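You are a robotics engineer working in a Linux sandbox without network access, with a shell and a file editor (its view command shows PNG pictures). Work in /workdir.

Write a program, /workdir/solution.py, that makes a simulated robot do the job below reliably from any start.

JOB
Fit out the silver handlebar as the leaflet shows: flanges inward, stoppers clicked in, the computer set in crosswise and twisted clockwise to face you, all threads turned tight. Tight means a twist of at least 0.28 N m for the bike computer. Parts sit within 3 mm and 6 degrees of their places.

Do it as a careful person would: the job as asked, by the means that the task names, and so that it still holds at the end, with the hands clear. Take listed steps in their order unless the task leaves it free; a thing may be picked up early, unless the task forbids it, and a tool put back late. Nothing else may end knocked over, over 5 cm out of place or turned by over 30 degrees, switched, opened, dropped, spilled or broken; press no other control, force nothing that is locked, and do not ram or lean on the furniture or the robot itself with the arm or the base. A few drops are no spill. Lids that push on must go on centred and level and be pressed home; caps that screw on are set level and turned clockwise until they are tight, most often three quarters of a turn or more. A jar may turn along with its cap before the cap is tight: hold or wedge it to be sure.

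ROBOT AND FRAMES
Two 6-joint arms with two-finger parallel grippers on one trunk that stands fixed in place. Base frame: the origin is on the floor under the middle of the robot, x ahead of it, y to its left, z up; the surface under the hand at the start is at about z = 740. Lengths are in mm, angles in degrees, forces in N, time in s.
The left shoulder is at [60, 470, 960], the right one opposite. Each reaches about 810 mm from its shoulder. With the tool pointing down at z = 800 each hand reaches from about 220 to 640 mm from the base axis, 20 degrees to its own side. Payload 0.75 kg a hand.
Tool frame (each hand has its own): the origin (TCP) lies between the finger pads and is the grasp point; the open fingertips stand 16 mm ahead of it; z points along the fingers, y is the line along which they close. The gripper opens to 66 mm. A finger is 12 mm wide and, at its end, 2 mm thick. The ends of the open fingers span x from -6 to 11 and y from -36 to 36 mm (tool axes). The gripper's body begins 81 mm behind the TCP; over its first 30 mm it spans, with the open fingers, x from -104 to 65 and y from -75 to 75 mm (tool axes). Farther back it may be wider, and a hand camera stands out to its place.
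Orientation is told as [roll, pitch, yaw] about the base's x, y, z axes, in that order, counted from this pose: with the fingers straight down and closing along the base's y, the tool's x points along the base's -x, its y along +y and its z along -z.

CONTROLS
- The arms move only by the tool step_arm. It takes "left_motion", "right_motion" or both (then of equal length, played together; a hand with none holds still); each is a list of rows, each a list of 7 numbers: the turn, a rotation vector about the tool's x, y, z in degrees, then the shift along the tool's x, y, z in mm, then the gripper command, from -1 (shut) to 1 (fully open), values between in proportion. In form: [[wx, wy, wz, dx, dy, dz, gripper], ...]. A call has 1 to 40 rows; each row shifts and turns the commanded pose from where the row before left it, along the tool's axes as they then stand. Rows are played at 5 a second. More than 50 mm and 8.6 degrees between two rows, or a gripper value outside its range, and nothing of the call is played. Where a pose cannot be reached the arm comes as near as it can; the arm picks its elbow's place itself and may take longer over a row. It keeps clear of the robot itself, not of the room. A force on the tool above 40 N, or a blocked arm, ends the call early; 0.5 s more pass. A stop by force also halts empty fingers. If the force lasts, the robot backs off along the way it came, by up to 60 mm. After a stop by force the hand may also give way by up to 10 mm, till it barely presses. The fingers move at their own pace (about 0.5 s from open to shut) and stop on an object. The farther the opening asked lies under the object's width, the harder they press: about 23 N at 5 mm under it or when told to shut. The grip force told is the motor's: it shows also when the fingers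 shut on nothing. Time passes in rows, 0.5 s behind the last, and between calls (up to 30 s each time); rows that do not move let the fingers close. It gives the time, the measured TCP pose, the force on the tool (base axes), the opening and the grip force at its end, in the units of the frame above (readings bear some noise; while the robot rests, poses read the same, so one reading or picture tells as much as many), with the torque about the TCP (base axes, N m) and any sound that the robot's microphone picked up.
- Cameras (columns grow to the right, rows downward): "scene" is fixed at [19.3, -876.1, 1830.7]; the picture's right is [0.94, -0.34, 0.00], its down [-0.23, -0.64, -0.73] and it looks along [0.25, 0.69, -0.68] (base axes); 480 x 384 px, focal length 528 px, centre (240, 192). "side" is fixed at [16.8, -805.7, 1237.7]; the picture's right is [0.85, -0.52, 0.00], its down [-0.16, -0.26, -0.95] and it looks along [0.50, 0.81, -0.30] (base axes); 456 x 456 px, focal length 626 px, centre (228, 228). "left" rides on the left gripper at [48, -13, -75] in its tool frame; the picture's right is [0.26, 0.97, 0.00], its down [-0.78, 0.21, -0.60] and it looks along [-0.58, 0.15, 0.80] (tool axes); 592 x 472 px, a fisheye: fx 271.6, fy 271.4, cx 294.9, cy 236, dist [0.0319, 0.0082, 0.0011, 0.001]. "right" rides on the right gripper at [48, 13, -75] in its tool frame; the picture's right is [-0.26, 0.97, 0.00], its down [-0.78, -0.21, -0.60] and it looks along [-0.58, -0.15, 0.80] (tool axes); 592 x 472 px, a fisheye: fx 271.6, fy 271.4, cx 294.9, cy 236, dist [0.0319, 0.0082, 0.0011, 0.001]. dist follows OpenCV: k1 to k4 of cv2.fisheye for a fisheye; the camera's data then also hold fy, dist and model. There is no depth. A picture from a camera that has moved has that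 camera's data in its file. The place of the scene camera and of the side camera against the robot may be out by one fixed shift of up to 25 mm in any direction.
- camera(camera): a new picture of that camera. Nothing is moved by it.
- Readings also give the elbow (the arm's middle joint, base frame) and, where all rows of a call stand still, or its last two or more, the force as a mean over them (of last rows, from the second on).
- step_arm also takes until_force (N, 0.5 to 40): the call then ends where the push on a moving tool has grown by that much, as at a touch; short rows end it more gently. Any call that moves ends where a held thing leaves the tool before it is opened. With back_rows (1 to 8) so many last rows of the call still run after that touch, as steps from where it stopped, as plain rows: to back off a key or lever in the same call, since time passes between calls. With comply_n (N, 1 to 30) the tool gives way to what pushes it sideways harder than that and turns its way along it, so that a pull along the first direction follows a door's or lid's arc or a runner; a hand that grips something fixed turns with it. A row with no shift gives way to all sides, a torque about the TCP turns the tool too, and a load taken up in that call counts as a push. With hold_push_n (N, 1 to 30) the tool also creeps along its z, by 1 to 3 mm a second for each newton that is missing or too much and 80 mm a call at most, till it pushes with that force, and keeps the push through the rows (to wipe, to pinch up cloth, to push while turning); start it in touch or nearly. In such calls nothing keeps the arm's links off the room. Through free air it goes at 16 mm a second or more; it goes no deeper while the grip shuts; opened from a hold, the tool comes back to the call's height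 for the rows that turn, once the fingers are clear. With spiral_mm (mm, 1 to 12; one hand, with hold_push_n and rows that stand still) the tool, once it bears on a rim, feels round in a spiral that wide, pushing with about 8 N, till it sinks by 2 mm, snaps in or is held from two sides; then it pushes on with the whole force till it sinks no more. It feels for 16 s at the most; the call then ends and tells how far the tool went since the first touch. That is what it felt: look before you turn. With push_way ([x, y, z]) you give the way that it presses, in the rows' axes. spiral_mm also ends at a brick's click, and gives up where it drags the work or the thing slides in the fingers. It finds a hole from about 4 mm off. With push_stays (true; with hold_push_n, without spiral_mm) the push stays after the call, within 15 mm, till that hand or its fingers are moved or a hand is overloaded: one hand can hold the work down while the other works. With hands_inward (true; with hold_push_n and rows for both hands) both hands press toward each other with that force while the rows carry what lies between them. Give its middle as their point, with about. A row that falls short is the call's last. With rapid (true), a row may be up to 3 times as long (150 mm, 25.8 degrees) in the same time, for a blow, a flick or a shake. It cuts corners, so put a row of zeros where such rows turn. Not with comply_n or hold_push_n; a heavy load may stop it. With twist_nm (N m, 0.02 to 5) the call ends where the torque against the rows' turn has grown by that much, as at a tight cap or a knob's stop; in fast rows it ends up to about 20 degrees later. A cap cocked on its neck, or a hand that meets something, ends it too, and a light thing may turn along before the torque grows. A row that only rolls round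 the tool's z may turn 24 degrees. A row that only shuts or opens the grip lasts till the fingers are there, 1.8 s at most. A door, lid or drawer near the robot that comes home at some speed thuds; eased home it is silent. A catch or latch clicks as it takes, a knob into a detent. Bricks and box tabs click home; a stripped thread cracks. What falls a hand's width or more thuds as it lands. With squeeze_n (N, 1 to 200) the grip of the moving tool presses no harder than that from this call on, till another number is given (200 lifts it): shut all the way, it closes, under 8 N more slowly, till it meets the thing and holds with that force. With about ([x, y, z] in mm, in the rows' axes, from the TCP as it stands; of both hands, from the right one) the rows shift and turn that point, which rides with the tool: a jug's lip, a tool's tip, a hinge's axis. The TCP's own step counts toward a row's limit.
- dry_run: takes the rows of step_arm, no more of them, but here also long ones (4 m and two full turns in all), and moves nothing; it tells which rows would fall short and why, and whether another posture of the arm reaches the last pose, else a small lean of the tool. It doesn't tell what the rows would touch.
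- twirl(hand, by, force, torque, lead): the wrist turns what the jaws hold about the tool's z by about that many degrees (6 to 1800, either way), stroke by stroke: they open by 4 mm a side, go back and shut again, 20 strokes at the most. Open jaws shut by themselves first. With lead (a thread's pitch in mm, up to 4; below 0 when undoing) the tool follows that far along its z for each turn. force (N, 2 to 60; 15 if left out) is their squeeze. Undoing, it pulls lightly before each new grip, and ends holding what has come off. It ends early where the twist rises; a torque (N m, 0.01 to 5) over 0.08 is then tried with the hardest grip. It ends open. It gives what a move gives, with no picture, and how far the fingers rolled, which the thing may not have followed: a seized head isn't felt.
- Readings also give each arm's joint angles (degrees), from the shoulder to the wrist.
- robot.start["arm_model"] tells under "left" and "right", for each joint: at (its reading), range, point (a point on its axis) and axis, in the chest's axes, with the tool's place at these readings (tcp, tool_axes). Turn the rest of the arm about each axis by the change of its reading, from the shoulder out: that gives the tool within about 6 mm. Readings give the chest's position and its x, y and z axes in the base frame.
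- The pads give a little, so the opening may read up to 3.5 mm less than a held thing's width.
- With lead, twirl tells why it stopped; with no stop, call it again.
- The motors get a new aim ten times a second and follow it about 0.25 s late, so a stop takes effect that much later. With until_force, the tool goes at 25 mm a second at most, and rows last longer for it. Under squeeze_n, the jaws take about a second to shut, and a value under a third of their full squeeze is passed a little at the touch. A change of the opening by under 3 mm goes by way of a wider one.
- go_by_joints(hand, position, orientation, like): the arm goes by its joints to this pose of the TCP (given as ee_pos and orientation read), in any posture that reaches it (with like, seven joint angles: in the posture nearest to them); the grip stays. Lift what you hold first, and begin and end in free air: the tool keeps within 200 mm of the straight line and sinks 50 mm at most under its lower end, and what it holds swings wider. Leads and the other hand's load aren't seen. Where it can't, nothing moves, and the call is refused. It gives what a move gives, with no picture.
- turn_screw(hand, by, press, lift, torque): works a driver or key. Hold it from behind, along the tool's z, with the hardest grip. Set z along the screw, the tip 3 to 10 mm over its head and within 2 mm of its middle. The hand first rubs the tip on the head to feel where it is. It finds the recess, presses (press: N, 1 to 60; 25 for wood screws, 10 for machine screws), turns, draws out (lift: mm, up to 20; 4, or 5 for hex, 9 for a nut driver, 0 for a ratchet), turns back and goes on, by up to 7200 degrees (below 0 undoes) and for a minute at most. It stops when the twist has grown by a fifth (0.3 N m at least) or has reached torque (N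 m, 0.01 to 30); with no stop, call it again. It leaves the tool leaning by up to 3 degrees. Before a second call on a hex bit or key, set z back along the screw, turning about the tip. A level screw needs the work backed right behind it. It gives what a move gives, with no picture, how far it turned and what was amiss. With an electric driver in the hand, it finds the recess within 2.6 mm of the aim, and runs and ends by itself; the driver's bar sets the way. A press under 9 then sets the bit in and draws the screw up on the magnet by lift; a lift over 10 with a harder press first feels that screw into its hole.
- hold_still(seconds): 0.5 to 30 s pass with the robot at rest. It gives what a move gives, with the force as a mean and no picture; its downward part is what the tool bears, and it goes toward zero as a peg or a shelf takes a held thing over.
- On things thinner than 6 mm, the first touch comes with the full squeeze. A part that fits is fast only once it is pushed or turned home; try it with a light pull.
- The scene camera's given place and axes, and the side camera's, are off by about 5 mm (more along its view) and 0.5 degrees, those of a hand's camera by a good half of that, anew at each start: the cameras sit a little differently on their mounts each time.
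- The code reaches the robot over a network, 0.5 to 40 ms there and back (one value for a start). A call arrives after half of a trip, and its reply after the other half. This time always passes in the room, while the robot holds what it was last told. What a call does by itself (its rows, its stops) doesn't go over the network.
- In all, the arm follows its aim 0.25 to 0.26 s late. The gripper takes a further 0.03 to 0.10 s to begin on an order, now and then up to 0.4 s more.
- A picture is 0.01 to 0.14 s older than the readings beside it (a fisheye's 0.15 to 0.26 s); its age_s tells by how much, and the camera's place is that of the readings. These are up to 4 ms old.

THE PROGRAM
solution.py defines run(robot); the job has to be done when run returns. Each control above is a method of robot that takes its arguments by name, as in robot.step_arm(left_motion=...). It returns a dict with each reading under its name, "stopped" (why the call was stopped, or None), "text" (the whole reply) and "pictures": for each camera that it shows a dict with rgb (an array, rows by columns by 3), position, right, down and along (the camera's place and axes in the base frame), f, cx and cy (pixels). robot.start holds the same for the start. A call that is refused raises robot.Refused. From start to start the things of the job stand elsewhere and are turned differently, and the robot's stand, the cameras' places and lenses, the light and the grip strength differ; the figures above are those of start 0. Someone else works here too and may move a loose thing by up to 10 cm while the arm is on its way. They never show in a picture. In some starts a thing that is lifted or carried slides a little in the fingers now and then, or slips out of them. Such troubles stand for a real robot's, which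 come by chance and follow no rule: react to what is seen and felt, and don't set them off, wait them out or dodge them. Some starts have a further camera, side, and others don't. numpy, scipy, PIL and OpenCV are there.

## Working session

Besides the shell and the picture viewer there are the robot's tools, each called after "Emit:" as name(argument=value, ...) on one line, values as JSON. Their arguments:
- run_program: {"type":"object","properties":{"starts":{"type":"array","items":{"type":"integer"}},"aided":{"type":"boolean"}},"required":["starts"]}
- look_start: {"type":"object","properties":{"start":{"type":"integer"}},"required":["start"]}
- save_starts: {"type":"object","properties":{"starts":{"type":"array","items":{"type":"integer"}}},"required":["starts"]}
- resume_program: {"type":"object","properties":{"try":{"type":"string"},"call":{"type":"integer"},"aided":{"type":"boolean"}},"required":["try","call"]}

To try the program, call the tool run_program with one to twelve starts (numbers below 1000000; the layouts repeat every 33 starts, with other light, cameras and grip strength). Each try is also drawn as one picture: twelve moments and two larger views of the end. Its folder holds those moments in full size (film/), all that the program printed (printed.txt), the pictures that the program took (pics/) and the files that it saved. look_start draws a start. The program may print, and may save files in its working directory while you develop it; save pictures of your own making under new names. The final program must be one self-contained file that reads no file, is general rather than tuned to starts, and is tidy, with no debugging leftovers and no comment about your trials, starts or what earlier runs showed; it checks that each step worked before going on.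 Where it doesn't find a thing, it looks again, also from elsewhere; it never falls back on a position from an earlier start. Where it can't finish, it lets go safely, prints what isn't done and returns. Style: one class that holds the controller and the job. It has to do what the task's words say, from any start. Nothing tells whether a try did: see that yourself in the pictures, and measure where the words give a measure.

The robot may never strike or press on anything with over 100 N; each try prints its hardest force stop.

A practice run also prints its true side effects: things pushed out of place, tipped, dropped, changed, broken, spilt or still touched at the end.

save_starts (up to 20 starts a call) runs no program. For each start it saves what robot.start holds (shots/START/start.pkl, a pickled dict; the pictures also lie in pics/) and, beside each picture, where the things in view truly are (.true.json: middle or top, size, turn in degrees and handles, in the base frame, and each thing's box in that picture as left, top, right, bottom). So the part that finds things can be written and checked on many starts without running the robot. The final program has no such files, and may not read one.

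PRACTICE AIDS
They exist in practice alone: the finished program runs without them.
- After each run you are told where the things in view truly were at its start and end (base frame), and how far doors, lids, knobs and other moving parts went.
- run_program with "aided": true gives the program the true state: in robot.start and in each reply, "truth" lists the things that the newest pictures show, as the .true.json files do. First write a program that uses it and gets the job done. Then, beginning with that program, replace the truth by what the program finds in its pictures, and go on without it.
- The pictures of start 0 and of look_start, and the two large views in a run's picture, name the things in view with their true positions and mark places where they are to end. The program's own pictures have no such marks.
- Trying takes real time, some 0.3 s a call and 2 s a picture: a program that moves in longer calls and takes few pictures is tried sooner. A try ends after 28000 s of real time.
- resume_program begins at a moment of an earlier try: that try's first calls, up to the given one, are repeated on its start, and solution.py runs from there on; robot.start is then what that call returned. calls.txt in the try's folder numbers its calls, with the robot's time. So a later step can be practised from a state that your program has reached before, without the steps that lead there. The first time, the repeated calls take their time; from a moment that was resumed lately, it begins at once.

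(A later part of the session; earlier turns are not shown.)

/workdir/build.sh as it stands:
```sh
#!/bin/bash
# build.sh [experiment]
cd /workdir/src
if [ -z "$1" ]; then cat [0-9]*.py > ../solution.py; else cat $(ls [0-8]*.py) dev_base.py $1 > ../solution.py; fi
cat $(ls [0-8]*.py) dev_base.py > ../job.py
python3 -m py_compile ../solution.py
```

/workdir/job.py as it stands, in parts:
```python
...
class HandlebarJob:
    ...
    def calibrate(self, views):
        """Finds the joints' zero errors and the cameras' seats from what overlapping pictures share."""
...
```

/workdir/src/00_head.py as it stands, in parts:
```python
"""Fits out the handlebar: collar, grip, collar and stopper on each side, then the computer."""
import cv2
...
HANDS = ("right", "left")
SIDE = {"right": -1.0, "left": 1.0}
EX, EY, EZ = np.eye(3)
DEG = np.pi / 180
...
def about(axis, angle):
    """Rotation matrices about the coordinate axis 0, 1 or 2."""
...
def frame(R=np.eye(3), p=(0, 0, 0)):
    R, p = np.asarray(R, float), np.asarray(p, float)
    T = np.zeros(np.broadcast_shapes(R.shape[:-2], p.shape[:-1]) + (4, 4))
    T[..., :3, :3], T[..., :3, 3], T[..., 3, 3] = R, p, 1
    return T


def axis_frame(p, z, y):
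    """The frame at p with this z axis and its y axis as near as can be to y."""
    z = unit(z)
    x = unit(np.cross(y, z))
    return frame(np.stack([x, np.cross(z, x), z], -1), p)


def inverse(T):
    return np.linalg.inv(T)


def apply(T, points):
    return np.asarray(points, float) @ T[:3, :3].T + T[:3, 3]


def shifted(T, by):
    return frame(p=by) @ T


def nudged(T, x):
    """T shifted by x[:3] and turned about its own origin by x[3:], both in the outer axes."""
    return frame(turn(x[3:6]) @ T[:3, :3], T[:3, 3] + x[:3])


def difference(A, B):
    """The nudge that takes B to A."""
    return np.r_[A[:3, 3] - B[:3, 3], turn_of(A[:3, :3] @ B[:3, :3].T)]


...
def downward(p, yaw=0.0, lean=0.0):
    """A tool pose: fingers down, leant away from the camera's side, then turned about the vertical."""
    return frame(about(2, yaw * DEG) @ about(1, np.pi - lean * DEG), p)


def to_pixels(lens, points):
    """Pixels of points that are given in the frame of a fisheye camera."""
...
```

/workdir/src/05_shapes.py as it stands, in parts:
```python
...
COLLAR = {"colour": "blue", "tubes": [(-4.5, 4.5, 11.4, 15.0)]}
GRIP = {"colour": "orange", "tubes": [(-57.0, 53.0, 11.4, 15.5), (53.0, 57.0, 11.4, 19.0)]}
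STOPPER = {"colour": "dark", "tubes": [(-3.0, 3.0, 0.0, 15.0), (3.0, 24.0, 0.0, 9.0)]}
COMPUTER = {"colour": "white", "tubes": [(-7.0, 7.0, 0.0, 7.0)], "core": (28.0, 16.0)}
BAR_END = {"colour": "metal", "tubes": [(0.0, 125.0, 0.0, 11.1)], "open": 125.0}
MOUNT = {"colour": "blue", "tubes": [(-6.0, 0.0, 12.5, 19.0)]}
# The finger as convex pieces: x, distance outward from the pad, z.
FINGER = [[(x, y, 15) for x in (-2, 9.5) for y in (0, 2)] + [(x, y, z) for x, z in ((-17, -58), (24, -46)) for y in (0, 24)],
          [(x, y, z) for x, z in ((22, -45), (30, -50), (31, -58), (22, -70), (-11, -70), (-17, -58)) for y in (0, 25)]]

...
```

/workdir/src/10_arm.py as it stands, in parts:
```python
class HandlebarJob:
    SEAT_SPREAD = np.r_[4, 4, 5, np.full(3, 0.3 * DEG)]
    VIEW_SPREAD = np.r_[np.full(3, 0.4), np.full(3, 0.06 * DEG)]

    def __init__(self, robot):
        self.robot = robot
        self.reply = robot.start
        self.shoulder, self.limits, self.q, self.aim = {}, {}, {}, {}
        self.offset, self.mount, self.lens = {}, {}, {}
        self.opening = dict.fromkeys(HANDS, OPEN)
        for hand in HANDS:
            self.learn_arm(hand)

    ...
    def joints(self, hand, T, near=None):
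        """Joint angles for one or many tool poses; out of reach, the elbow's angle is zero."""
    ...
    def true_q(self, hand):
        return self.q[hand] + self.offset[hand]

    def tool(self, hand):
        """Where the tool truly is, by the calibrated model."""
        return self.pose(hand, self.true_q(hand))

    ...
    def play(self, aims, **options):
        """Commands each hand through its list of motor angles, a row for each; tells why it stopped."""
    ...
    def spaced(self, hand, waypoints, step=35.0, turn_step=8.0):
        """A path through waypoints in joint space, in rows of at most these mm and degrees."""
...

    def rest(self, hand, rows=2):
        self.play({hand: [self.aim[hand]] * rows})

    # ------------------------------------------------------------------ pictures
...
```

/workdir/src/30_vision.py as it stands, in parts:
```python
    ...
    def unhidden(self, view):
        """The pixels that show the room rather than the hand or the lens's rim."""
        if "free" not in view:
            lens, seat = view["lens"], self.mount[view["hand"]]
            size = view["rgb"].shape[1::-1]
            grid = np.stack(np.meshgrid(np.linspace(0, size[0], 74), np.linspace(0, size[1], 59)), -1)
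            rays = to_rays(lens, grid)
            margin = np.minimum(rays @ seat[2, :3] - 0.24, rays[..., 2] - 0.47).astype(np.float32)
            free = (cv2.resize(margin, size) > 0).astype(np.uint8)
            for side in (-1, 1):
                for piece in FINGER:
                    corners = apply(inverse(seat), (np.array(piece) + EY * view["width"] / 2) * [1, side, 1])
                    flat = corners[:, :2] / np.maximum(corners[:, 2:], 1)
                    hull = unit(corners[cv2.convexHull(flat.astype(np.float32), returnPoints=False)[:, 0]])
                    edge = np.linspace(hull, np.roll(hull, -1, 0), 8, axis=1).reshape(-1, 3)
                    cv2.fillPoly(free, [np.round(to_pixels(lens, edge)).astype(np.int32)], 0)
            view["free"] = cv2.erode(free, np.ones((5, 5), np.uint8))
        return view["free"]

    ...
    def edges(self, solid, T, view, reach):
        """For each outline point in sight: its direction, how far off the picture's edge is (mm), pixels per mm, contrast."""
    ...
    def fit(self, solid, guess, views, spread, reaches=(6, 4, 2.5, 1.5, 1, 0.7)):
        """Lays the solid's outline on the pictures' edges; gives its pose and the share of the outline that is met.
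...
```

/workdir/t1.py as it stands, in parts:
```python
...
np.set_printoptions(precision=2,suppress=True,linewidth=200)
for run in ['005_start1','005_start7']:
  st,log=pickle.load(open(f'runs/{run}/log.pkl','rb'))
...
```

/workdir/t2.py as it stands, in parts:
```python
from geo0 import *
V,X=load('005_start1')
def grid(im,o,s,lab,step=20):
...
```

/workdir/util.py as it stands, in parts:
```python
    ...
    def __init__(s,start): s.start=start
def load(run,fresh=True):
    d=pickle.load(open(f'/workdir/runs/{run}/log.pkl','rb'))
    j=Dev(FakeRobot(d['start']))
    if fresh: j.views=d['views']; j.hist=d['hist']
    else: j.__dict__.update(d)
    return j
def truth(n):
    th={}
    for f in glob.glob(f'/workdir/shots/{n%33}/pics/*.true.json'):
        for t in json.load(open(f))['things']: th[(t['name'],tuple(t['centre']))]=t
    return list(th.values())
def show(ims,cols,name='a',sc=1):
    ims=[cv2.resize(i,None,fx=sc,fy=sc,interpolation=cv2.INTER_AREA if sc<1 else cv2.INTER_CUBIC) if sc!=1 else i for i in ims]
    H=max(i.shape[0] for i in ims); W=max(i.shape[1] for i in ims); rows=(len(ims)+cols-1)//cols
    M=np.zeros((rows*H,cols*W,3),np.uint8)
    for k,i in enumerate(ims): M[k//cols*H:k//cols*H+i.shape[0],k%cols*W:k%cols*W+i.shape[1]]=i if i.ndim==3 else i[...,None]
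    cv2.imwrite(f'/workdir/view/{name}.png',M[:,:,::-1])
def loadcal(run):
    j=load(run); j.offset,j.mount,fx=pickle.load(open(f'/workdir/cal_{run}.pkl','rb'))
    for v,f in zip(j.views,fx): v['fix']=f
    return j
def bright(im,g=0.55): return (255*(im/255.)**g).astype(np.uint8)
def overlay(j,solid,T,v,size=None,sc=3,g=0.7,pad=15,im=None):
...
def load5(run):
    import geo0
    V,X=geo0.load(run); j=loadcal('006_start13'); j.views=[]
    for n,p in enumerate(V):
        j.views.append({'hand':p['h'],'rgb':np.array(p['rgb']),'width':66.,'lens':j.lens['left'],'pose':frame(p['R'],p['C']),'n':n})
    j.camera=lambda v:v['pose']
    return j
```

View /workdir/view/a.png

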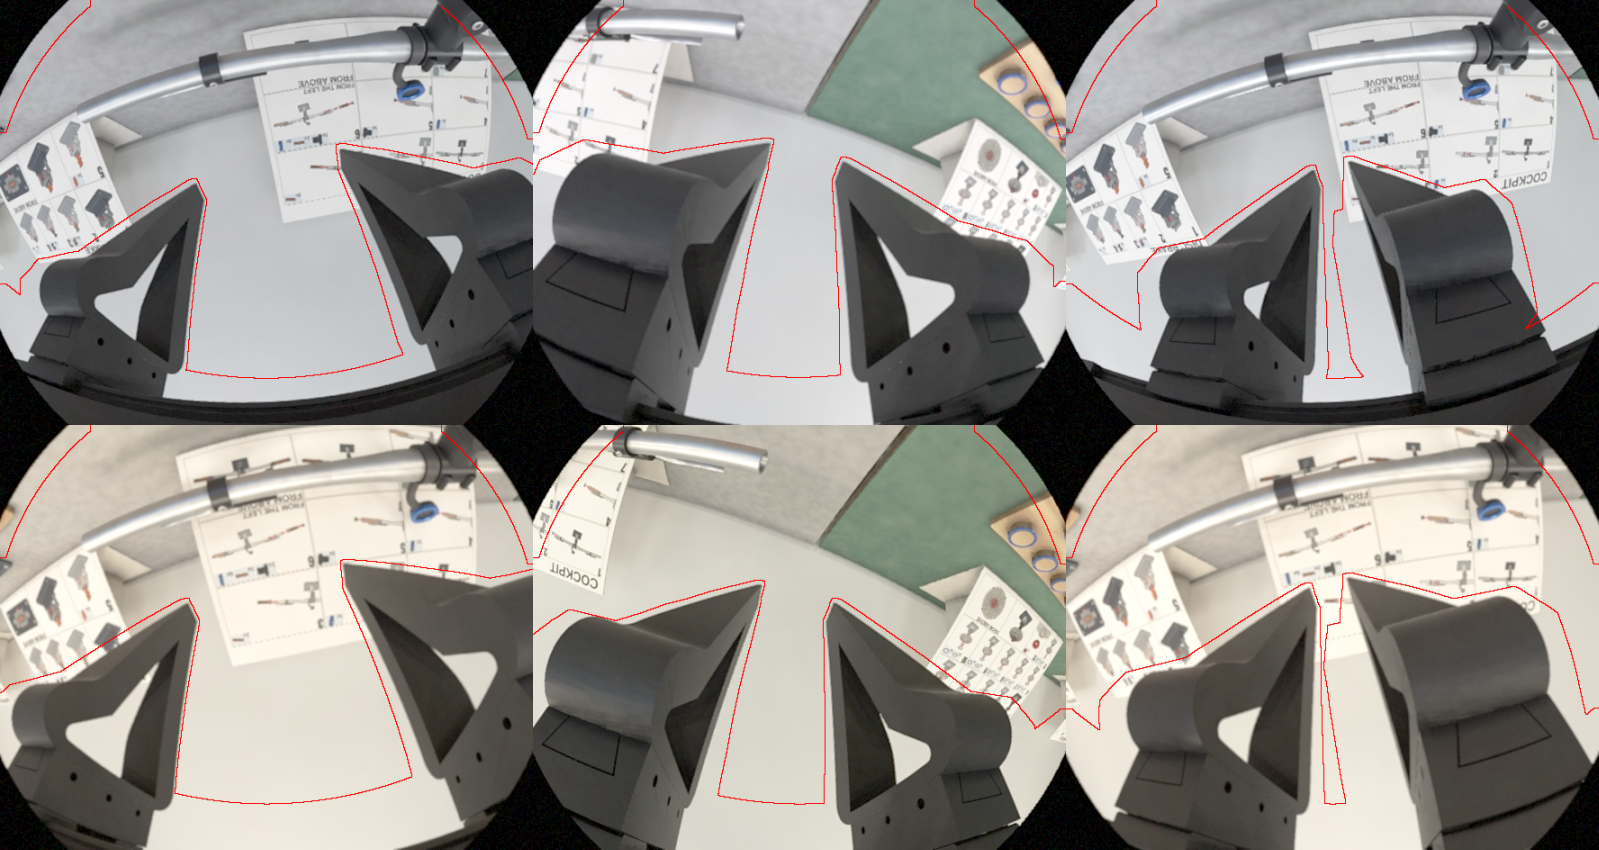

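```bash
cd /workdir; sed -i 's/for y in (0, 24)\],/for y in (2, 23)],/; s/for y in (0, 25)\]\]/for y in (2.3, 24)]]/; s/rays\[..., 2\] - 0.47/rays[..., 2] - 0.44/; s/rays @ seat\[2, :3\] - 0.24/rays @ seat[2, :3] - 0.2/' src/05_shapes.py src/30_vision.py; ./build.sh e1.py
cat >> util.py <<'E'
def tposes(things):
    out=[]
    for t in things:
        c=np.array(t['centre'],float); y=t['yaw']*DEG
        if abs(c[1])>560: continue
        ax=np.array([-np.sin(y),np.cos(y),0])
        if t['name']=='lock collar': out.append(('collar',COLLAR,axis_frame(c,ax,EZ)))
        if t['name']=='flanged grip': out.append(('grip',GRIP,axis_frame(c,ax,EZ)))
        if t['name']=='bar end stopper': out.append(('stopper',STOPPER,axis_frame(c+[0,0,10.5],-EZ,EY)))
        if t['name']=='bike computer': out.append(('computer',COMPUTER,frame(about(2,y+np.pi/2),c+[0,0,3])))
    return out
def nearest(j,solid,T,n=4,views=None):
    sc=[]
    for v in views or j.views:
        e=j.edges(solid,T,v,1)
        if e: sc.append((len(e[0])*np.median(e[3]),v['n'],v))
    return [s[2] for s in sorted(sc,key=lambda s:-s[0])[:n]]
E
cat > t7.py <<'E'
from util import *
ims=[]
for j,n in ((load5('005_start1'),1),(load5('005_start7'),7)):
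    for name,solid,T in tposes(truth(n)):
        V=nearest(j,solid,T,12); t=time.time()
        F,share=j.fit(solid,T,V,[5,5,5,10,10,10 if name=='computer' else .1])
        print(name,difference(F,T)*np.repeat([1,1/DEG],3),round(share,2),round(time.time()-t,2))
        if n==1 or name in('stopper','computer'): ims+=[overlay(j,solid,F,v,260) for v in V[:(1 if name=='collar' else 2)]]
show(ims,6,'a')
E
python3 t7.py
```

```text
collar [ 2.04 -1.77 -0.36 -0.76 -0.06  6.61] 0.63 0.1
collar [ 1.51 -0.43  0.24  1.45  0.18 -0.77] 0.69 0.1
grip [ 3.27 -0.9  -0.47 -0.19 -0.01  4.7 ] 0.89 0.17
collar [ 3.14  1.32  0.72  3.03 -0.16  0.38] 0.63 0.1
collar [ 2.84  1.66  0.75 -0.83  0.01  0.94] 0.6 0.1
grip [ 4.52  1.1   0.15 -0.28  0.03  5.1 ] 0.87 0.17
stopper [ 3.79  1.26 -0.02  2.66 -2.31 -0.  ] 0.57 0.12
stopper [ 3.86  1.21 -0.92  0.45  0.84  0.  ] 0.73 0.12
computer [ 4.07 -1.06 -1.29  1.3  -1.11 -0.49] 0.55 0.13
collar [-6.55  0.52  0.02 -1.11  0.25  6.42] 0.62 0.1
collar [-5.41 -0.25  0.04 -0.05  0.01  1.32] 0.69 0.1
grip [-7.61  1.14 -0.74  0.03 -0.01  4.43] 0.89 0.16
collar [-5.41 -1.08  0.04  0.09 -0.01 -0.67] 0.71 0.1
collar [-4.15 -1.51  0.56 -0.52  0.04  1.4 ] 0.69 0.1
grip [-5.6  -0.48 -0.43 -0.35  0.06  4.72] 0.93 0.16
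stopper [-8.23 -0.12 -2.17  4.   -2.3   0.06] 0.85 0.11
stopper [-6.29 -0.81 -2.46  0.38 -3.06 -0.  ] 0.77 0.11
computer [-6.41 -2.03 -2.52  0.23  1.66 -0.27] 0.71 0.12
```

View /workdir/view/a.png

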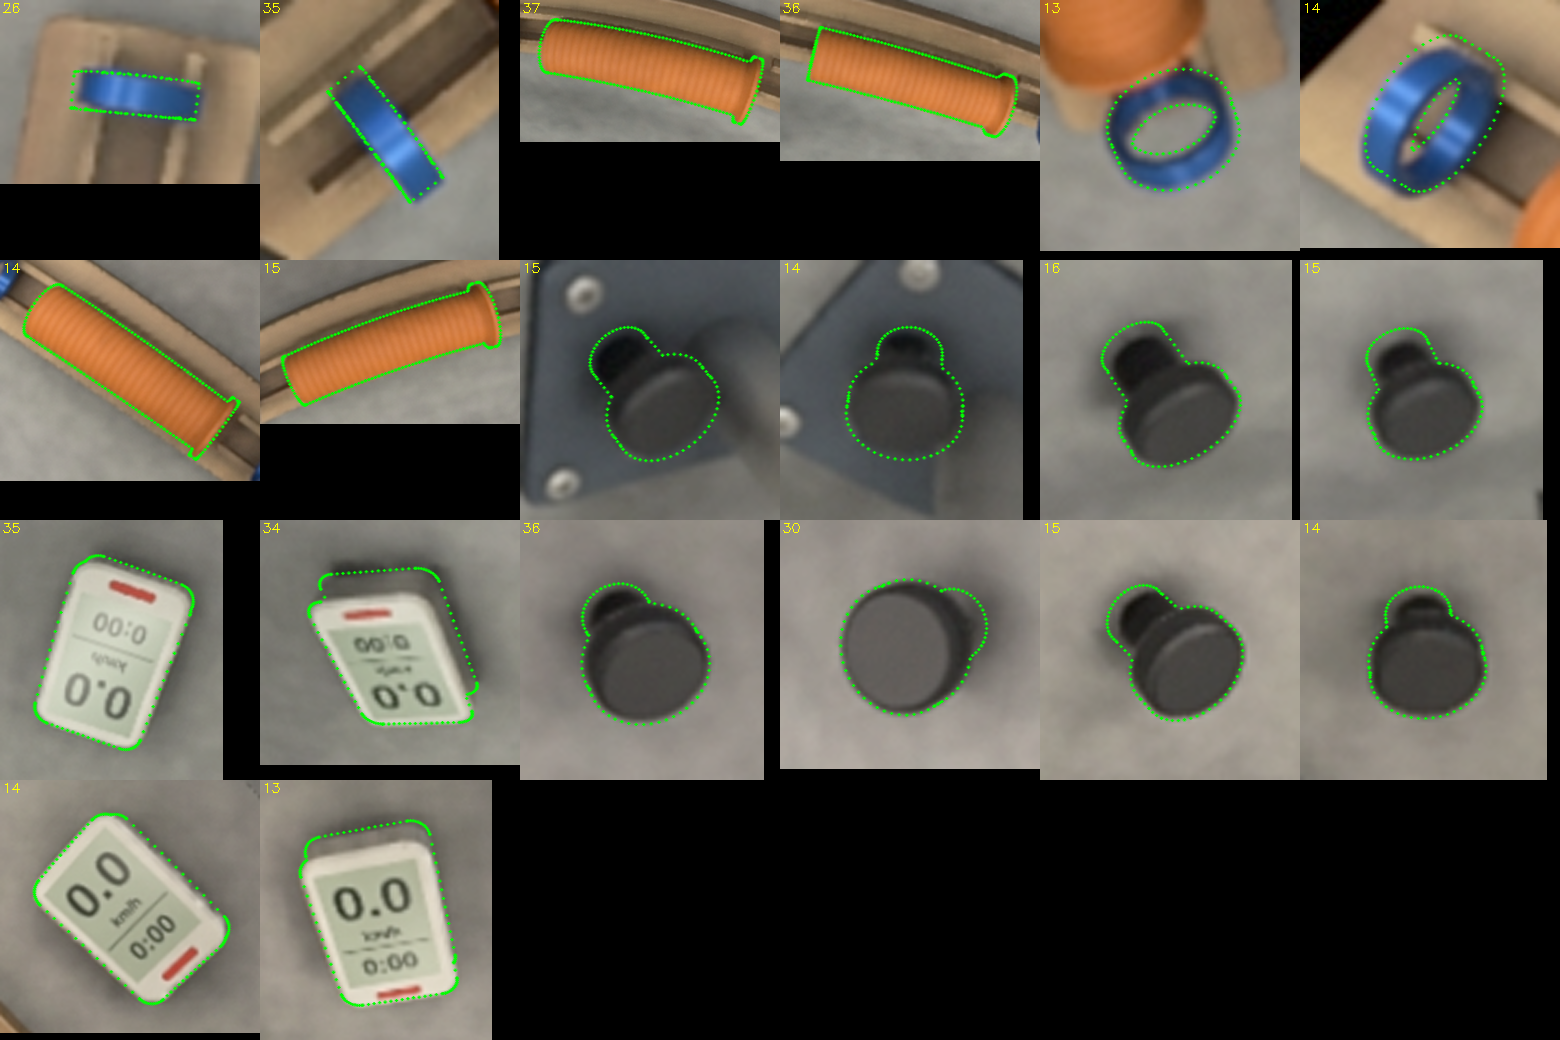

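```bash
cd /workdir; sed -i 's/^COMPUTER = .*/COMPUTER = {"colour": "white", "tubes": [(-0.3, 0.0, 0.0, 6.5)], "core": (28.0, 16.0)}/' src/05_shapes.py; ./build.sh e1.py; sed -i 's/c+\[0,0,3\]/c+[0,0,10]/' util.py
cat > t7.py <<'E'
from util import *
M=pickle.load(open('mounts.pkl','rb'))
ims=[]
for j,n in [(load5('005_start1'),1),(load5('005_start7'),7)]+[(loadcal(f'006_start{n}'),n) for n in (0,3,13,24,41,55)]:
    if len(j.views)==37: j.views=j.views[:20]
    m=np.r_[M[n%33],877.]
    T=frame(p=m); V=nearest(j,MOUNT,T,8)
    F,share=j.fit(MOUNT,T,V,[8,8,5,10,10,.1],(12,8,6,4,2.5,1.5,1,.7,.7)); m=F[:3,3]
    print(n,'mount',m,F[:3,2],round(share,2))
    if n in(1,13): ims+=[overlay(j,MOUNT,F,v,260) for v in V[:4]]
    for sg in (-1,1):
        T=axis_frame(m+[-105,sg*358,-12],[.105,-sg,0],EZ); V=nearest(j,BAR_END,T,8)
        F,share=j.fit(BAR_END,T,V,[5,5,5,3,3,.1],(6,4,4,2.5,1.5,1,.7,.7))
        print('   end',F[:3,3]-m,np.degrees(F[:3,2])[[0,2]],round(share,2))
        if n in(1,13): ims+=[overlay(j,BAR_END,F,v,260) for v in V[:4]]
show(ims,6,'a')
E
python3 t7.py
```

```text
1 mount [571.17 -14.9  881.66] [0.04 0.08 1.  ] 0.71
   end [-103.24 -355.34  -15.19] [ 5.92 -0.08] 0.85
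   end [-104.58  357.29  -16.93] [5.95 0.61] 0.88
7 mount [612.17  36.07 881.02] [ 0.05 -0.03  1.  ] 0.79
   end [-102.94 -360.15  -15.69] [ 6.   -0.25] 0.85
   end [-105.37  358.09  -16.52] [ 6.38 -0.09] 0.8
0 mount [666.28  84.74 879.22] [ 0.07 -0.01  1.  ] 0.69
   end [-107.31 -356.65  -13.67] [ 6.25 -0.08] 0.89
   end [-106.84  358.26  -13.12] [ 6.15 -0.13] 0.82
3 mount [617.34  96.95 879.77] [ 0.08 -0.01  1.  ] 0.68
   end [ -98.83 -359.28  -13.28] [ 5.22 -0.54] 0.81
   end [-99.34 357.21 -16.8 ] [ 7.51 -2.45] 0.48
13 mount [ 567.82 -117.07  878.04] [0.07 0.06 1.  ] 0.64
   end [-105.4  -356.5   -14.86] [6.08 0.03] 0.85
   end [-105.96  358.78  -12.29] [ 6.31 -0.38] 0.71
24 mount [ 568.9  -118.35  879.8 ] [0.08 0.03 1.  ] 0.63
   end [-107.95 -357.7   -14.36] [6.63 0.05] 0.77
   end [-100.49  355.2   -14.42] [ 5.62 -0.39] 0.79
41 mount [626.4  -62.93 880.8 ] [0.05 0.04 1.  ] 0.71
   end [-103.82 -359.18  -15.07] [ 6.14 -0.27] 0.91
   end [-105.89  355.72  -14.66] [ 6.54 -0.4 ] 0.82
55 mount [ 673.54 -118.47  878.6 ] [ 0.06 -0.04  1.  ] 0.68
   end [-107.68 -356.3   -13.84] [ 6.9  -0.53] 0.89
   end [-106.56  360.12  -12.57] [ 5.94 -0.02] 0.77
```

View /workdir/view/a.png

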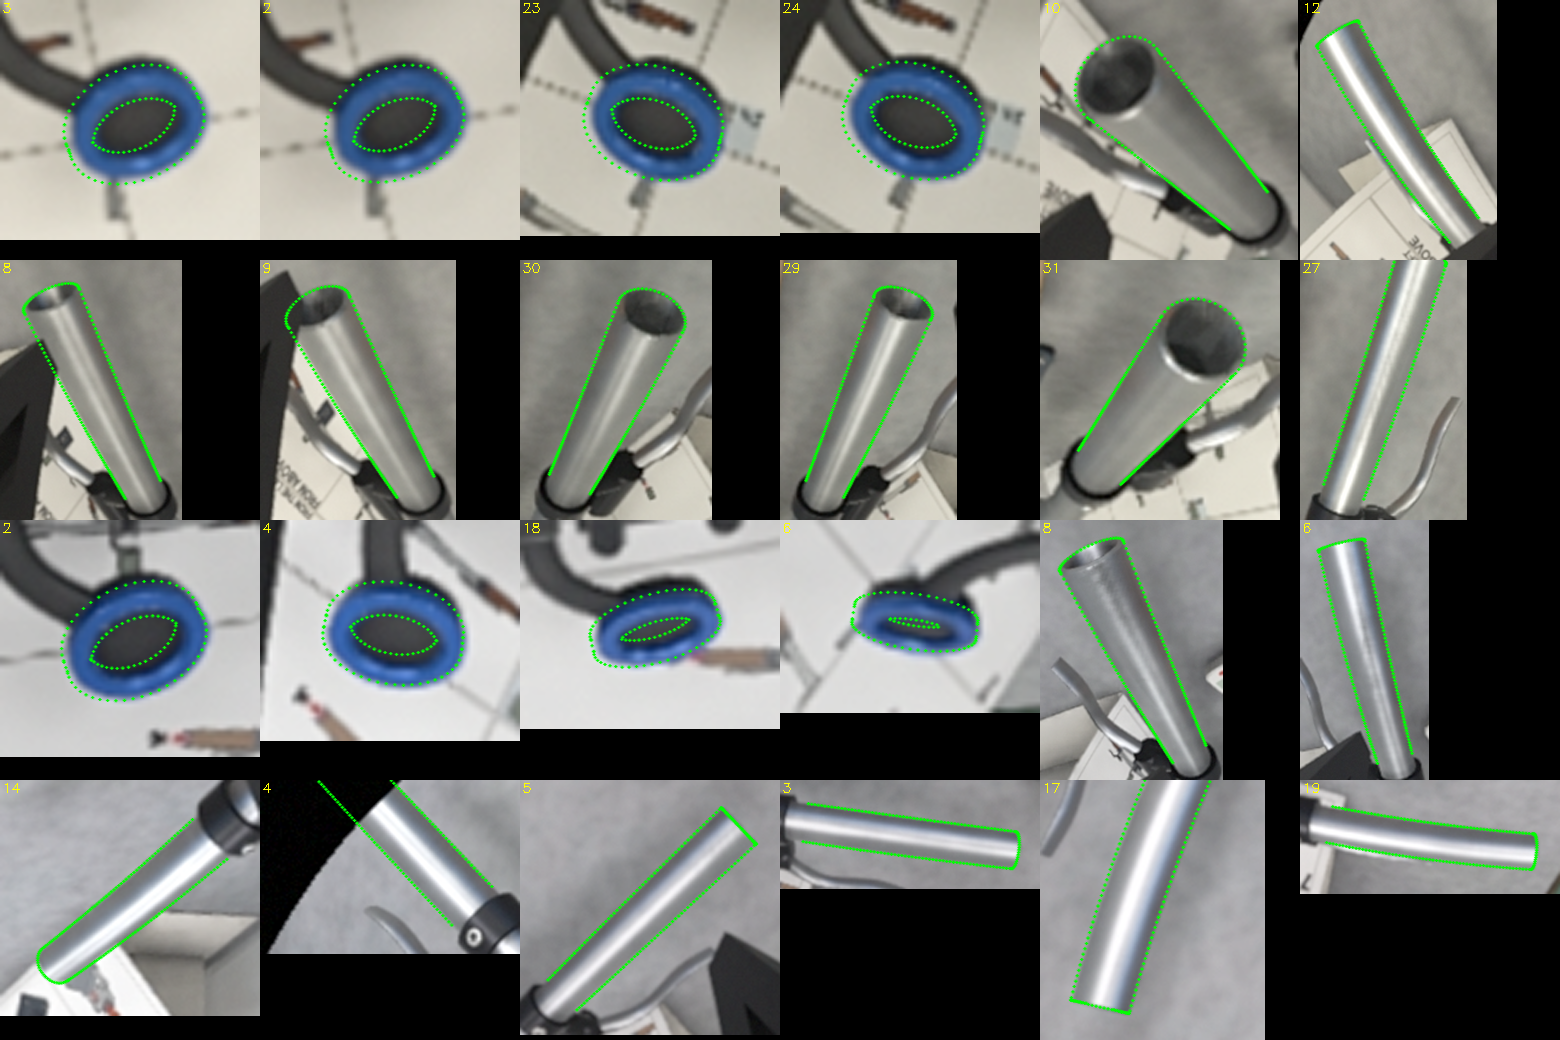

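```bash
cd /workdir; cat > t8.py <<'E'
from util import *
for n in (0,3,13,24,41,55):
    j=load(f'006_start{n}'); H=j.hist
    h='right'
    rows=[(H[k][1][h]-H[k][2][h],H[k][2][h]-H[k-2][2][h],H[k][2][h]-H[k-1][2][h],H[k][2][h]) for k in range(len(H)-1,len(H)-90,-2)]
    rows=rows[::-1]
    out=[]
    for g in range(3):
        R=rows[15*g+1:15*g+15]; s=np.array([r[0] for r in R])/DEG; dq=np.array([r[1] for r in R])/DEG
        d=[];b=[];e=[]
        for k in range(6):
            m=np.abs(dq[:,k])>.15; A=np.c_[np.sign(dq[m,k]),np.ones(m.sum())]; c=np.linalg.lstsq(A,s[m,k],rcond=None)[0]; d.append(c[0]); b.append(c[1]); e.append(np.std(A@c-s[m,k]))
        print(n,g,np.array(d),np.array(b),np.array(e),np.abs(np.array([r[2] for r in R])/DEG).max(0))
E
python3 t8.py
```

```text
0 0 [ 0.14  0.55  0.43  0.07 -0.04  0.17] [ 0.05 -0.37  0.19  0.24 -0.28 -0.15] [0.11 0.16 0.17 0.12 0.16 0.22] [0.27 0.15 0.2  0.2  0.19 0.47]
0 1 [0.26 0.53 0.27 0.13 0.01 0.3 ] [ 0.02 -0.68  0.29  0.82 -0.32 -0.29] [0.06 0.16 0.18 0.14 0.22 0.22] [0.06 0.14 0.21 0.15 0.22 0.12]
0 2 [0.15 0.81 0.23 0.08 0.15 0.15] [-0.06 -1.12  0.77  1.15 -0.73 -0.53] [0.13 0.17 0.32 0.16 0.2  0.17] [0.05 0.24 0.2  0.25 0.26 0.44]
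3 0 [0.19 0.61 0.31 0.15 0.1  0.26] [-0.1  -0.28  0.03  0.35 -0.21 -0.22] [0.05 0.2  0.15 0.14 0.17 0.17] [0.06 0.15 0.3  0.1  0.44 0.15]
3 1 [0.22 0.49 0.35 0.11 0.08 0.27] [-0.13 -0.53  0.06  0.97 -0.24 -0.41] [0.1  0.08 0.14 0.13 0.17 0.17] [0.07 0.11 0.21 0.23 0.27 0.27]
3 2 [0.16 0.82 0.32 0.18 0.06 0.25] [-0.21 -1.19  0.65  1.31 -0.69 -0.59] [0.08 0.1  0.18 0.2  0.15 0.18] [0.04 0.14 0.15 0.16 0.33 0.21]
13 0 [0.17 0.57 0.31 0.17 0.06 0.24] [ 0.12 -0.42 -0.24 -1.01 -0.08  0.39] [0.09 0.17 0.21 0.17 0.18 0.21] [0.05 0.1  0.13 0.19 0.09 0.29]
13 1 [ 0.18  0.54  0.35  0.18 -0.07  0.18] [ 0.02 -0.26  0.09 -0.31 -0.15  0.13] [0.13 0.17 0.19 0.12 0.19 0.15] [0.12 0.19 0.2  0.14 0.25 0.23]
13 2 [0.15 0.81 0.14 0.07 0.18 0.11] [-0.08 -0.96  0.46 -0.18 -0.64 -0.23] [0.14 0.29 0.41 0.25 0.3  0.22] [0.04 0.07 0.13 0.15 0.14 0.19]
24 0 [0.16 0.6  0.34 0.11 0.11 0.23] [ 0.1  -0.39 -0.01 -0.7  -0.22  0.26] [0.11 0.15 0.17 0.12 0.18 0.2 ] [0.06 0.19 0.15 0.15 0.33 0.29]
24 1 [0.24 0.52 0.47 0.15 0.16 0.28] [ 0.02 -0.32  0.39 -0.1  -0.38  0.11] [0.11 0.08 0.13 0.14 0.13 0.16] [0.06 0.07 0.19 0.15 0.43 0.14]
24 2 [0.17 0.85 0.2  0.12 0.2  0.18] [-0.07 -1.23  0.99  0.19 -0.88 -0.33] [0.12 0.25 0.42 0.15 0.19 0.34] [0.03 0.16 0.2  0.21 0.29 0.22]
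41 0 [0.14 0.51 0.44 0.11 0.05 0.25] [ 0.23 -0.32 -0.43 -1.01  0.12  0.39] [0.1  0.18 0.16 0.16 0.13 0.19] [0.09 0.14 0.13 0.21 0.17 0.11]
41 1 [0.16 0.58 0.41 0.18 0.06 0.22] [ 0.07 -0.19  0.08 -0.24 -0.14  0.13] [0.11 0.13 0.13 0.09 0.15 0.24] [0.1  0.15 0.16 0.08 0.15 0.09]
41 2 [ 0.15  0.69  0.32  0.1  -0.02  0.22] [-0.   -0.9   0.38 -0.22 -0.51 -0.21] [0.12 0.27 0.42 0.16 0.33 0.19] [0.07 0.17 0.29 0.11 0.3  0.2 ]
55 0 [0.27 0.59 0.36 0.18 0.12 0.31] [ 0.17 -0.3  -0.21 -0.79  0.01  0.38] [0.06 0.11 0.16 0.09 0.17 0.15] [0.1  0.12 0.18 0.12 0.08 0.07]
55 1 [0.26 0.52 0.31 0.14 0.1  0.21] [-0.   -0.24  0.15 -0.11 -0.17  0.13] [0.1  0.14 0.12 0.12 0.17 0.25] [0.08 0.12 0.18 0.16 0.14 0.12]
55 2 [0.22 0.72 0.29 0.04 0.05 0.27] [-0.07 -1.06  0.72  0.12 -0.68 -0.38] [0.1  0.26 0.27 0.15 0.29 0.17] [0.14 0.12 0.3  0.3  0.27 0.13]
```

```bash
cd /workdir; cat > t7.py <<'E'
from util import *
j=load5('005_start1')
P=tposes(truth(1))
name,solid,T=P[5]; V=nearest(j,solid,T,12); F,share=j.fit(solid,T,V,[5,5,5,10,10,.1])
R=axis_frame(F[:3,3],F[:3,2]*[1,1,0],EZ)
ims=[]
for v in j.views:
    px=to_pixels(v['lens'],apply(inverse(v['pose'])@R,[[x,y,z] for x in(-30,30) for y in (-30,15) for z in (-190,115)]))
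    eye=(inverse(R)@v['pose'])[:3,3]
    if np.linalg.norm(eye)<330: print(v['n'],eye)
for k in (13,14,15,16,17,18):
    v=j.views[k]
    px=to_pixels(v['lens'],apply(inverse(v['pose'])@R,[[x,y,z] for x in(-30,30) for y in (-30,15) for z in (-190,115)]))
    lo=np.maximum(px.min(0),0).astype(int); hi=np.minimum(px.max(0),[591,471]).astype(int)
    if (hi-lo).min()>10:
        sc=min(780/(hi-lo)[0],520/(hi-lo)[1]); ims.append(cv2.resize(bright(v['rgb'],.7)[lo[1]:hi[1],lo[0]:hi[0]],None,fx=sc,fy=sc,interpolation=cv2.INTER_CUBIC))
show(ims,2,'a')
E
python3 t7.py
```

```text
0 [-37.65 313.47 -82.39]
6 [-86.29 289.4  -71.17]
8 [ -90.9   222.51 -216.39]
9 [ -90.86  199.29 -236.07]
11 [ -31.03  224.8  -239.09]
12 [  -5.57  227.97 -120.64]
13 [  41.94  178.32 -118.73]
14 [ 66.04 214.51  42.26]
15 [105.45 198.47  -7.55]
16 [ 62.48 137.1  -85.67]
17 [ 34.86 261.55 -54.68]
19 [-116.7   297.42  -23.49]
```

View /workdir/view/a.png

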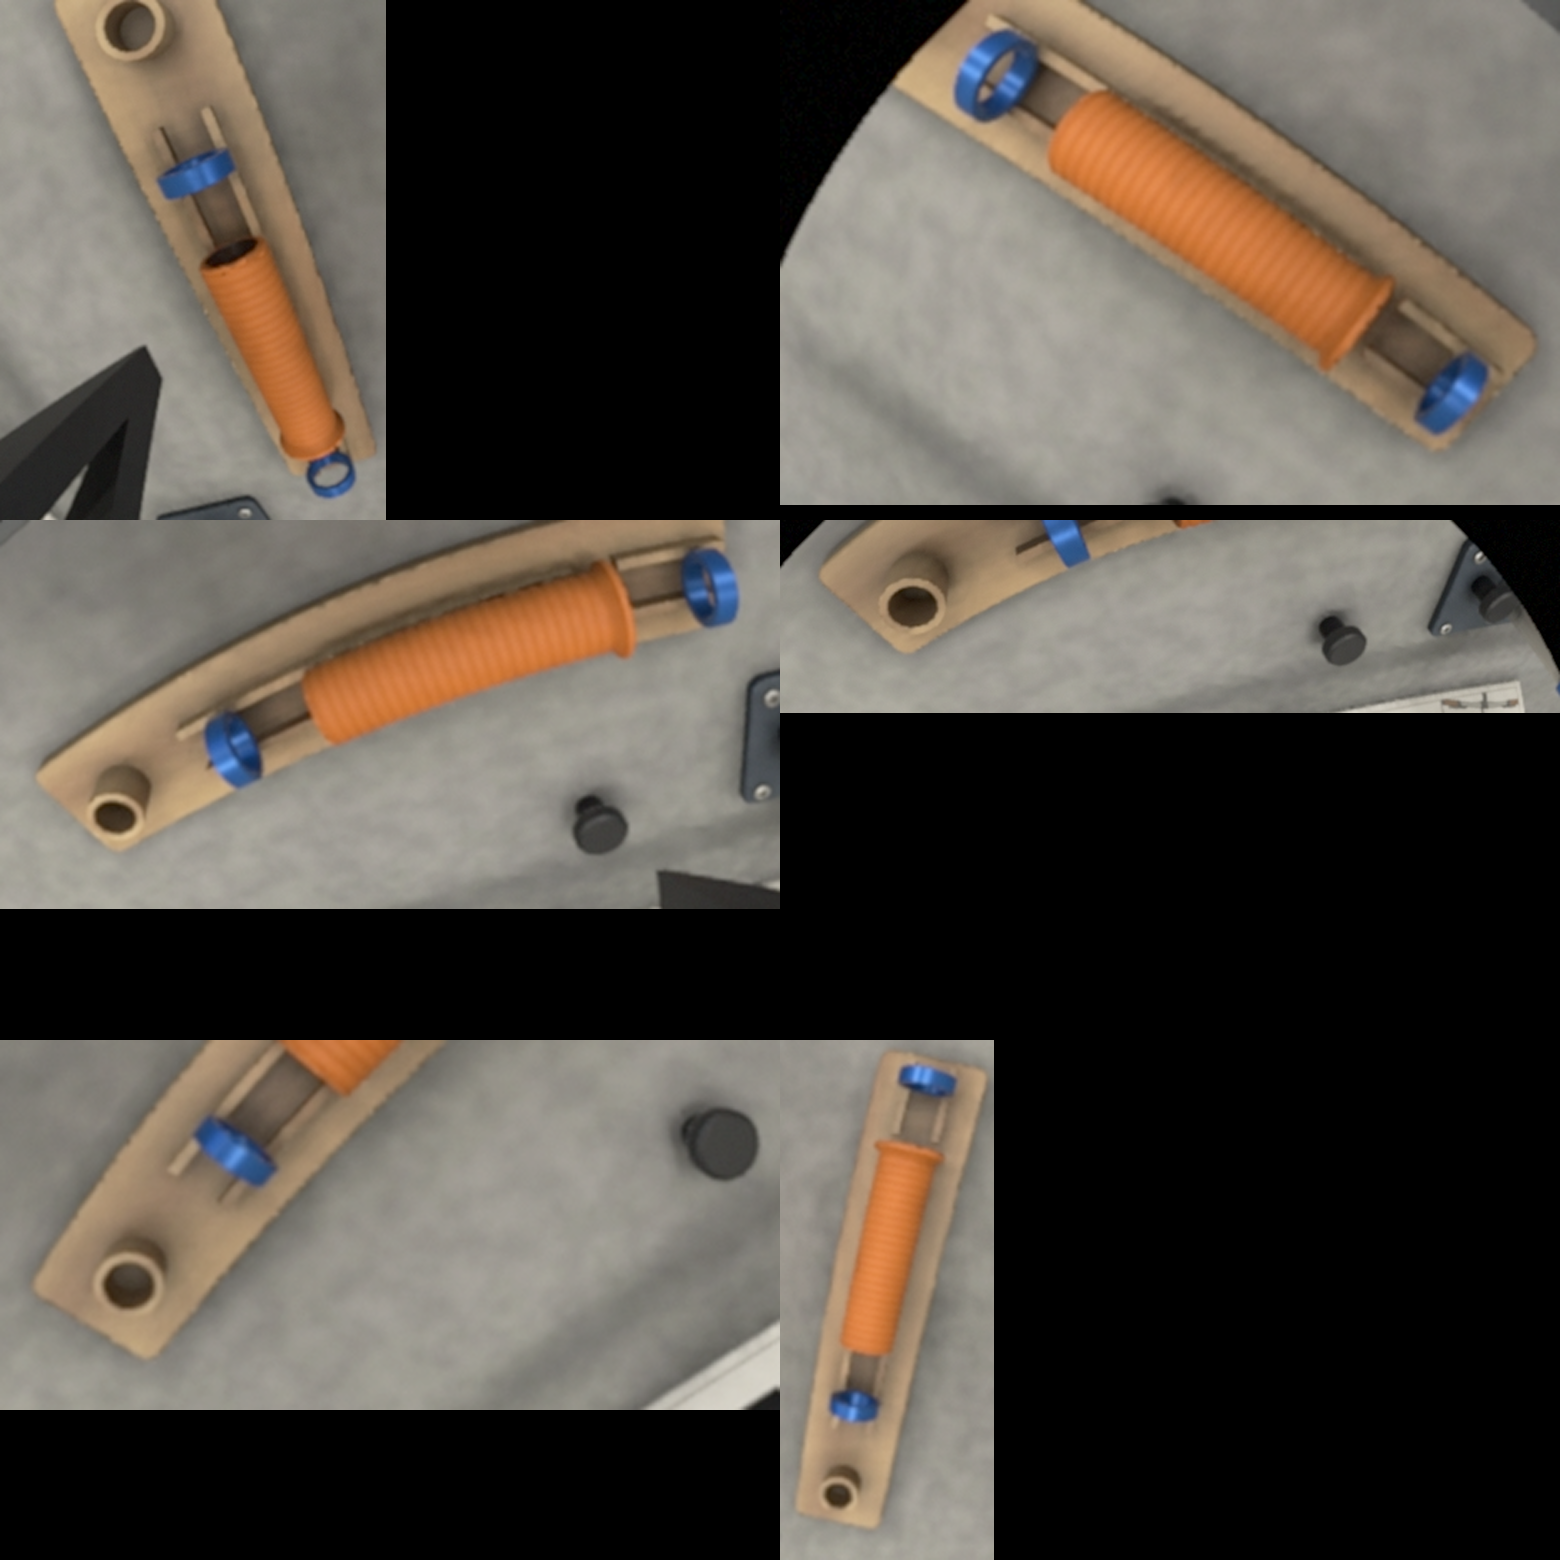

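```bash
cd /workdir; python3 - <<'E'
s=open('src/10_arm.py').read()
s=s.replace('''    VIEW_SPREAD =''','''    FRICTION = np.array([0.18, 0.55, 0.33, 0.13, 0.08, 0.22]) * DEG
    VIEW_SPREAD =''')
s=s.replace('''        self.opening = dict''','''        self.sag = {hand: np.zeros(6) for hand in HANDS}
        self.opening = dict''')
s=s.replace('''    def rest(self, hand, rows=2):
        self.play({hand: [self.aim[hand]] * rows})
''','''    def follow(self, paths, free=True, **options):
        """Takes the hands along paths of true joint angles, aiming past each row by the joints' friction and sag."""
        aims, before = {}, {}
        for hand, path in paths.items():
            path = np.vstack([self.q[hand], np.array(path) - self.offset[hand]])
            way = np.tanh(np.diff(path, axis=0) / (0.04 * DEG))
            aims[hand] = self.spaced(hand, np.vstack([self.aim[hand], path[1:] + self.sag[hand] + self.FRICTION * way]), 48, 8.4)
            before[hand] = path[-2]
        stopped = self.play(aims, **options)
        for hand in paths if free and not stopped else ():
            lag, way = self.aim[hand] - self.q[hand], self.q[hand] - before[hand]
            held = np.clip(self.sag[hand], lag - self.FRICTION, lag + self.FRICTION)
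            self.sag[hand] = np.where(np.abs(way) > 0.08 * DEG, lag - self.FRICTION * np.sign(way), held)
        return stopped

    def line(self, hand, T, step=10.0, turn_step=4.0):
        """The joint path of a straight move of the tool to T."""
        start = self.tool(hand)
        x = difference(T, start)
        count = int(np.ceil(max(np.linalg.norm(x[:3]) / step, np.linalg.norm(x[3:]) / DEG / turn_step, 1e-6)))
        poses = np.array([nudged(start, x * k / count) for k in range(1, count + 1)])
        return np.unwrap(np.vstack([self.true_q(hand), self.joints(hand, poses)]), axis=0)[1:]

    def slide(self, hand, T, step=10.0, **options):
        return self.follow({hand: self.line(hand, T, step)}, **options)

    def settle(self, hand, T, within=0.6, tries=6):
        """Corrects the pose in free air until the tool is at T."""
        for _ in range(tries):
            miss = difference(T, self.tool(hand))
            if np.linalg.norm(miss[:3]) < within and np.linalg.norm(miss[3:]) < within * DEG:
                return True
            self.slide(hand, T)
        return False

    def rest(self, hand, rows=2):
        self.play({hand: [self.aim[hand]] * rows})

    def fingers(self, hand, opening, **options):
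        """Opens or shuts the fingers; gives the width they end at."""
        self.opening[hand] = opening
        self.play({hand: [self.aim[hand]] * 3}, **options)
        return self.reply[hand + "_width"]
''')
open('src/10_arm.py','w').write(s)
E
cat > src/dev_base.py <<'E'


import pickle, time, os
np.set_printoptions(precision=2,suppress=True,linewidth=200)
class Counted:
    def __init__(s,robot,n=0): s.r=robot; s.n=n; s.start=robot.start; s.Refused=getattr(robot,'Refused',Exception)
    def __getattr__(s,name):
        f=getattr(s.r,name)
        def g(**k):
            s.n+=1; r=f(**k)
            if 'truth' in r: s.truth=r['truth']
            return r
        return g
class Dev(HandlebarJob):
    def __init__(s,robot):
        s.hist=[]; s.views=[]; s.t0=time.time()
        super().__init__(Counted(robot)); s.start={k:v for k,v in robot.start.items()}
    def take(s,reply):
        super().take(reply)
        s.hist.append(({k:v for k,v in reply.items() if k not in('pictures','truth')},{h:s.aim[h].copy() for h in HANDS},{h:s.q[h].copy() for h in HANDS}))
        if reply['stopped']: print('  STOPPED',s.robot.n,reply['stopped'][:150])
    def look(s,hand):
        v=super().look(hand); v['n']=len(s.views); v['time']=s.reply['time_s']; v['call']=s.robot.n; v['truth']=s.robot.__dict__.get('truth'); s.views.append(v); return v
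    def dump(s,name='log.pkl'):
        keep=('hand','rgb','q','width','lens','fix','n','time','call','truth')
        for v in s.views:
            for k in list(v):
                if k not in keep: del v[k]
        d={k:v for k,v in s.__dict__.items() if k!='robot'}; d['calls']=s.robot.n
        pickle.dump(d,open(name,'wb'))
    def mark(s,name): s.dump(name+'.pkl'); print('MARK',name,'call',s.robot.n,'t',s.reply['time_s'])
    @classmethod
    def resume(c,robot,path):
        s=c.__new__(c); s.__dict__.update(pickle.load(open('/workdir/runs/'+path+'.pkl','rb'))); s.robot=Counted(robot,s.calls); return s
    def say(s,h,tag='',ref=None):
        r=s.reply; T=s.tool(h); t=r['text']; snd=[l for l in t.split('\n') if 'sound' in l or 'heard' in l]
        print(tag,'#%d'%s.robot.n,T[:3,3] if ref is None else difference(inverse(ref[0])@T,inverse(ref[0])@ref[1])*np.repeat([1,1/DEG],3),'F',np.array(r[h+'_force']) if ref is None else np.array(r[h+'_force'])@ref[0][:3,:3],'w',r[h+'_width'],*snd)
E
sed -i 's/    j=Dev(FakeRobot(d\[.start.\]))/    j=Dev(FakeRobot(d["start"]))/; s/def load(run,fresh=True):/def load(run,fresh=True,name="log"):/; s#{run}/log.pkl#{run}/{name}.pkl#' util.py
cat > src/e2.py <<'E'
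def run(robot):
    j=Dev(robot)
    try: body(j)
    finally: j.dump()
def go(j,T):
    j.follow({h:j.spaced(h,[j.true_q(h),j.joints(h,T[h])],30,7) for h in T})
def body(j):
    S=[((330,300,1040),0,0),((400,170,990),0,-15),((420,200,1000),60,0),((430,400,950),90,0),((430,420,930),90,30),((330,380,900),30,10),((330,200,940),0,25),((320,230,930),-60,0),((380,250,980),-100,-15),((280,160,960),0,-10)]
    for p,yaw,lean in S:
        go(j,{h:downward([p[0],SIDE[h]*p[1],p[2]],-SIDE[h]*yaw,lean) for h in HANDS})
        j.play({h:[j.aim[h]] for h in HANDS})
        for h in HANDS: j.look(h)
    print(j.calibrate(j.views),j.offset['right']/DEG,j.offset['left']/DEG)
    go(j,{h:downward([300,SIDE[h]*470,1000],0,0) for h in HANDS})
    j.mark('cal')
    h='right'; rng=np.random.default_rng(1)
    for T in (downward([330,-300,900],90,0),downward([465,-500,950],-90,0),downward([400,-100,950],60,20)):
        go(j,{h:T})
        for k in range(3):
            G=shifted(T,rng.normal(size=3)*[10,3,1][k]); out=[]
            for i in range(6):
                j.slide(h,G); d=difference(j.tool(h),G); out.append('%.2f/%.2f'%(np.linalg.norm(d[:3]),np.linalg.norm(d[3:])/DEG))
            print(*out)
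    print(j.reply['text'])
E
./build.sh e2.py; grep -A12 "== 13 " survey.txt
```

```text
== 13 ['scene', 'right', 'left', 'side'] [281.6, 66.9, 1092.0] [266.4, -112.7, 1082.0] scene [  252.2 -1159.8  1602.3] [60.0, 470.0, 0.0]
    bar end stopper (275.0, -159.0, 753.0) -27.0 0 [30.0, 30.0, 27.0]
    bar end stopper (428.0, 297.0, 753.0) 151.0 0 [30.0, 30.0, 27.0]
    bike computer (446.0, -284.0, 750.0) 22.0 0 [46.0, 70.0, 20.0]
    flanged grip (283.0, 108.0, 772.0) 3.0 90 [38.0, 38.0, 114.0]
    flanged grip (340.0, -326.0, 772.0) -8.0 90 [38.0, 38.0, 114.0]
    left grip rest (288.0, 71.0, 756.0) -83.0 0 [300.0, 60.0, 33.0]
    lock collar (271.0, 202.0, 772.0) -174.0 90 [30.0, 30.0, 9.0]
    lock collar (295.0, 15.0, 772.0) 7.0 90 [30.0, 30.0, 9.0]
    lock collar (334.0, -419.0, 772.0) -4.0 90 [30.0, 30.0, 9.0]
    lock collar (345.0, -232.0, 772.0) 175.0 90 [30.0, 30.0, 9.0]
    right grip rest (337.0, -363.0, 756.0) -94.0 0 [300.0, 60.0, 33.0]
== 14 ['scene', 'right', 'left', 'side'] [308.8, 283.8, 1157.2] [343.2, -77.5, 1035.6] scene [ 465.4 -668.4 1471.1] [60.0, 470.0, 0.0]
```

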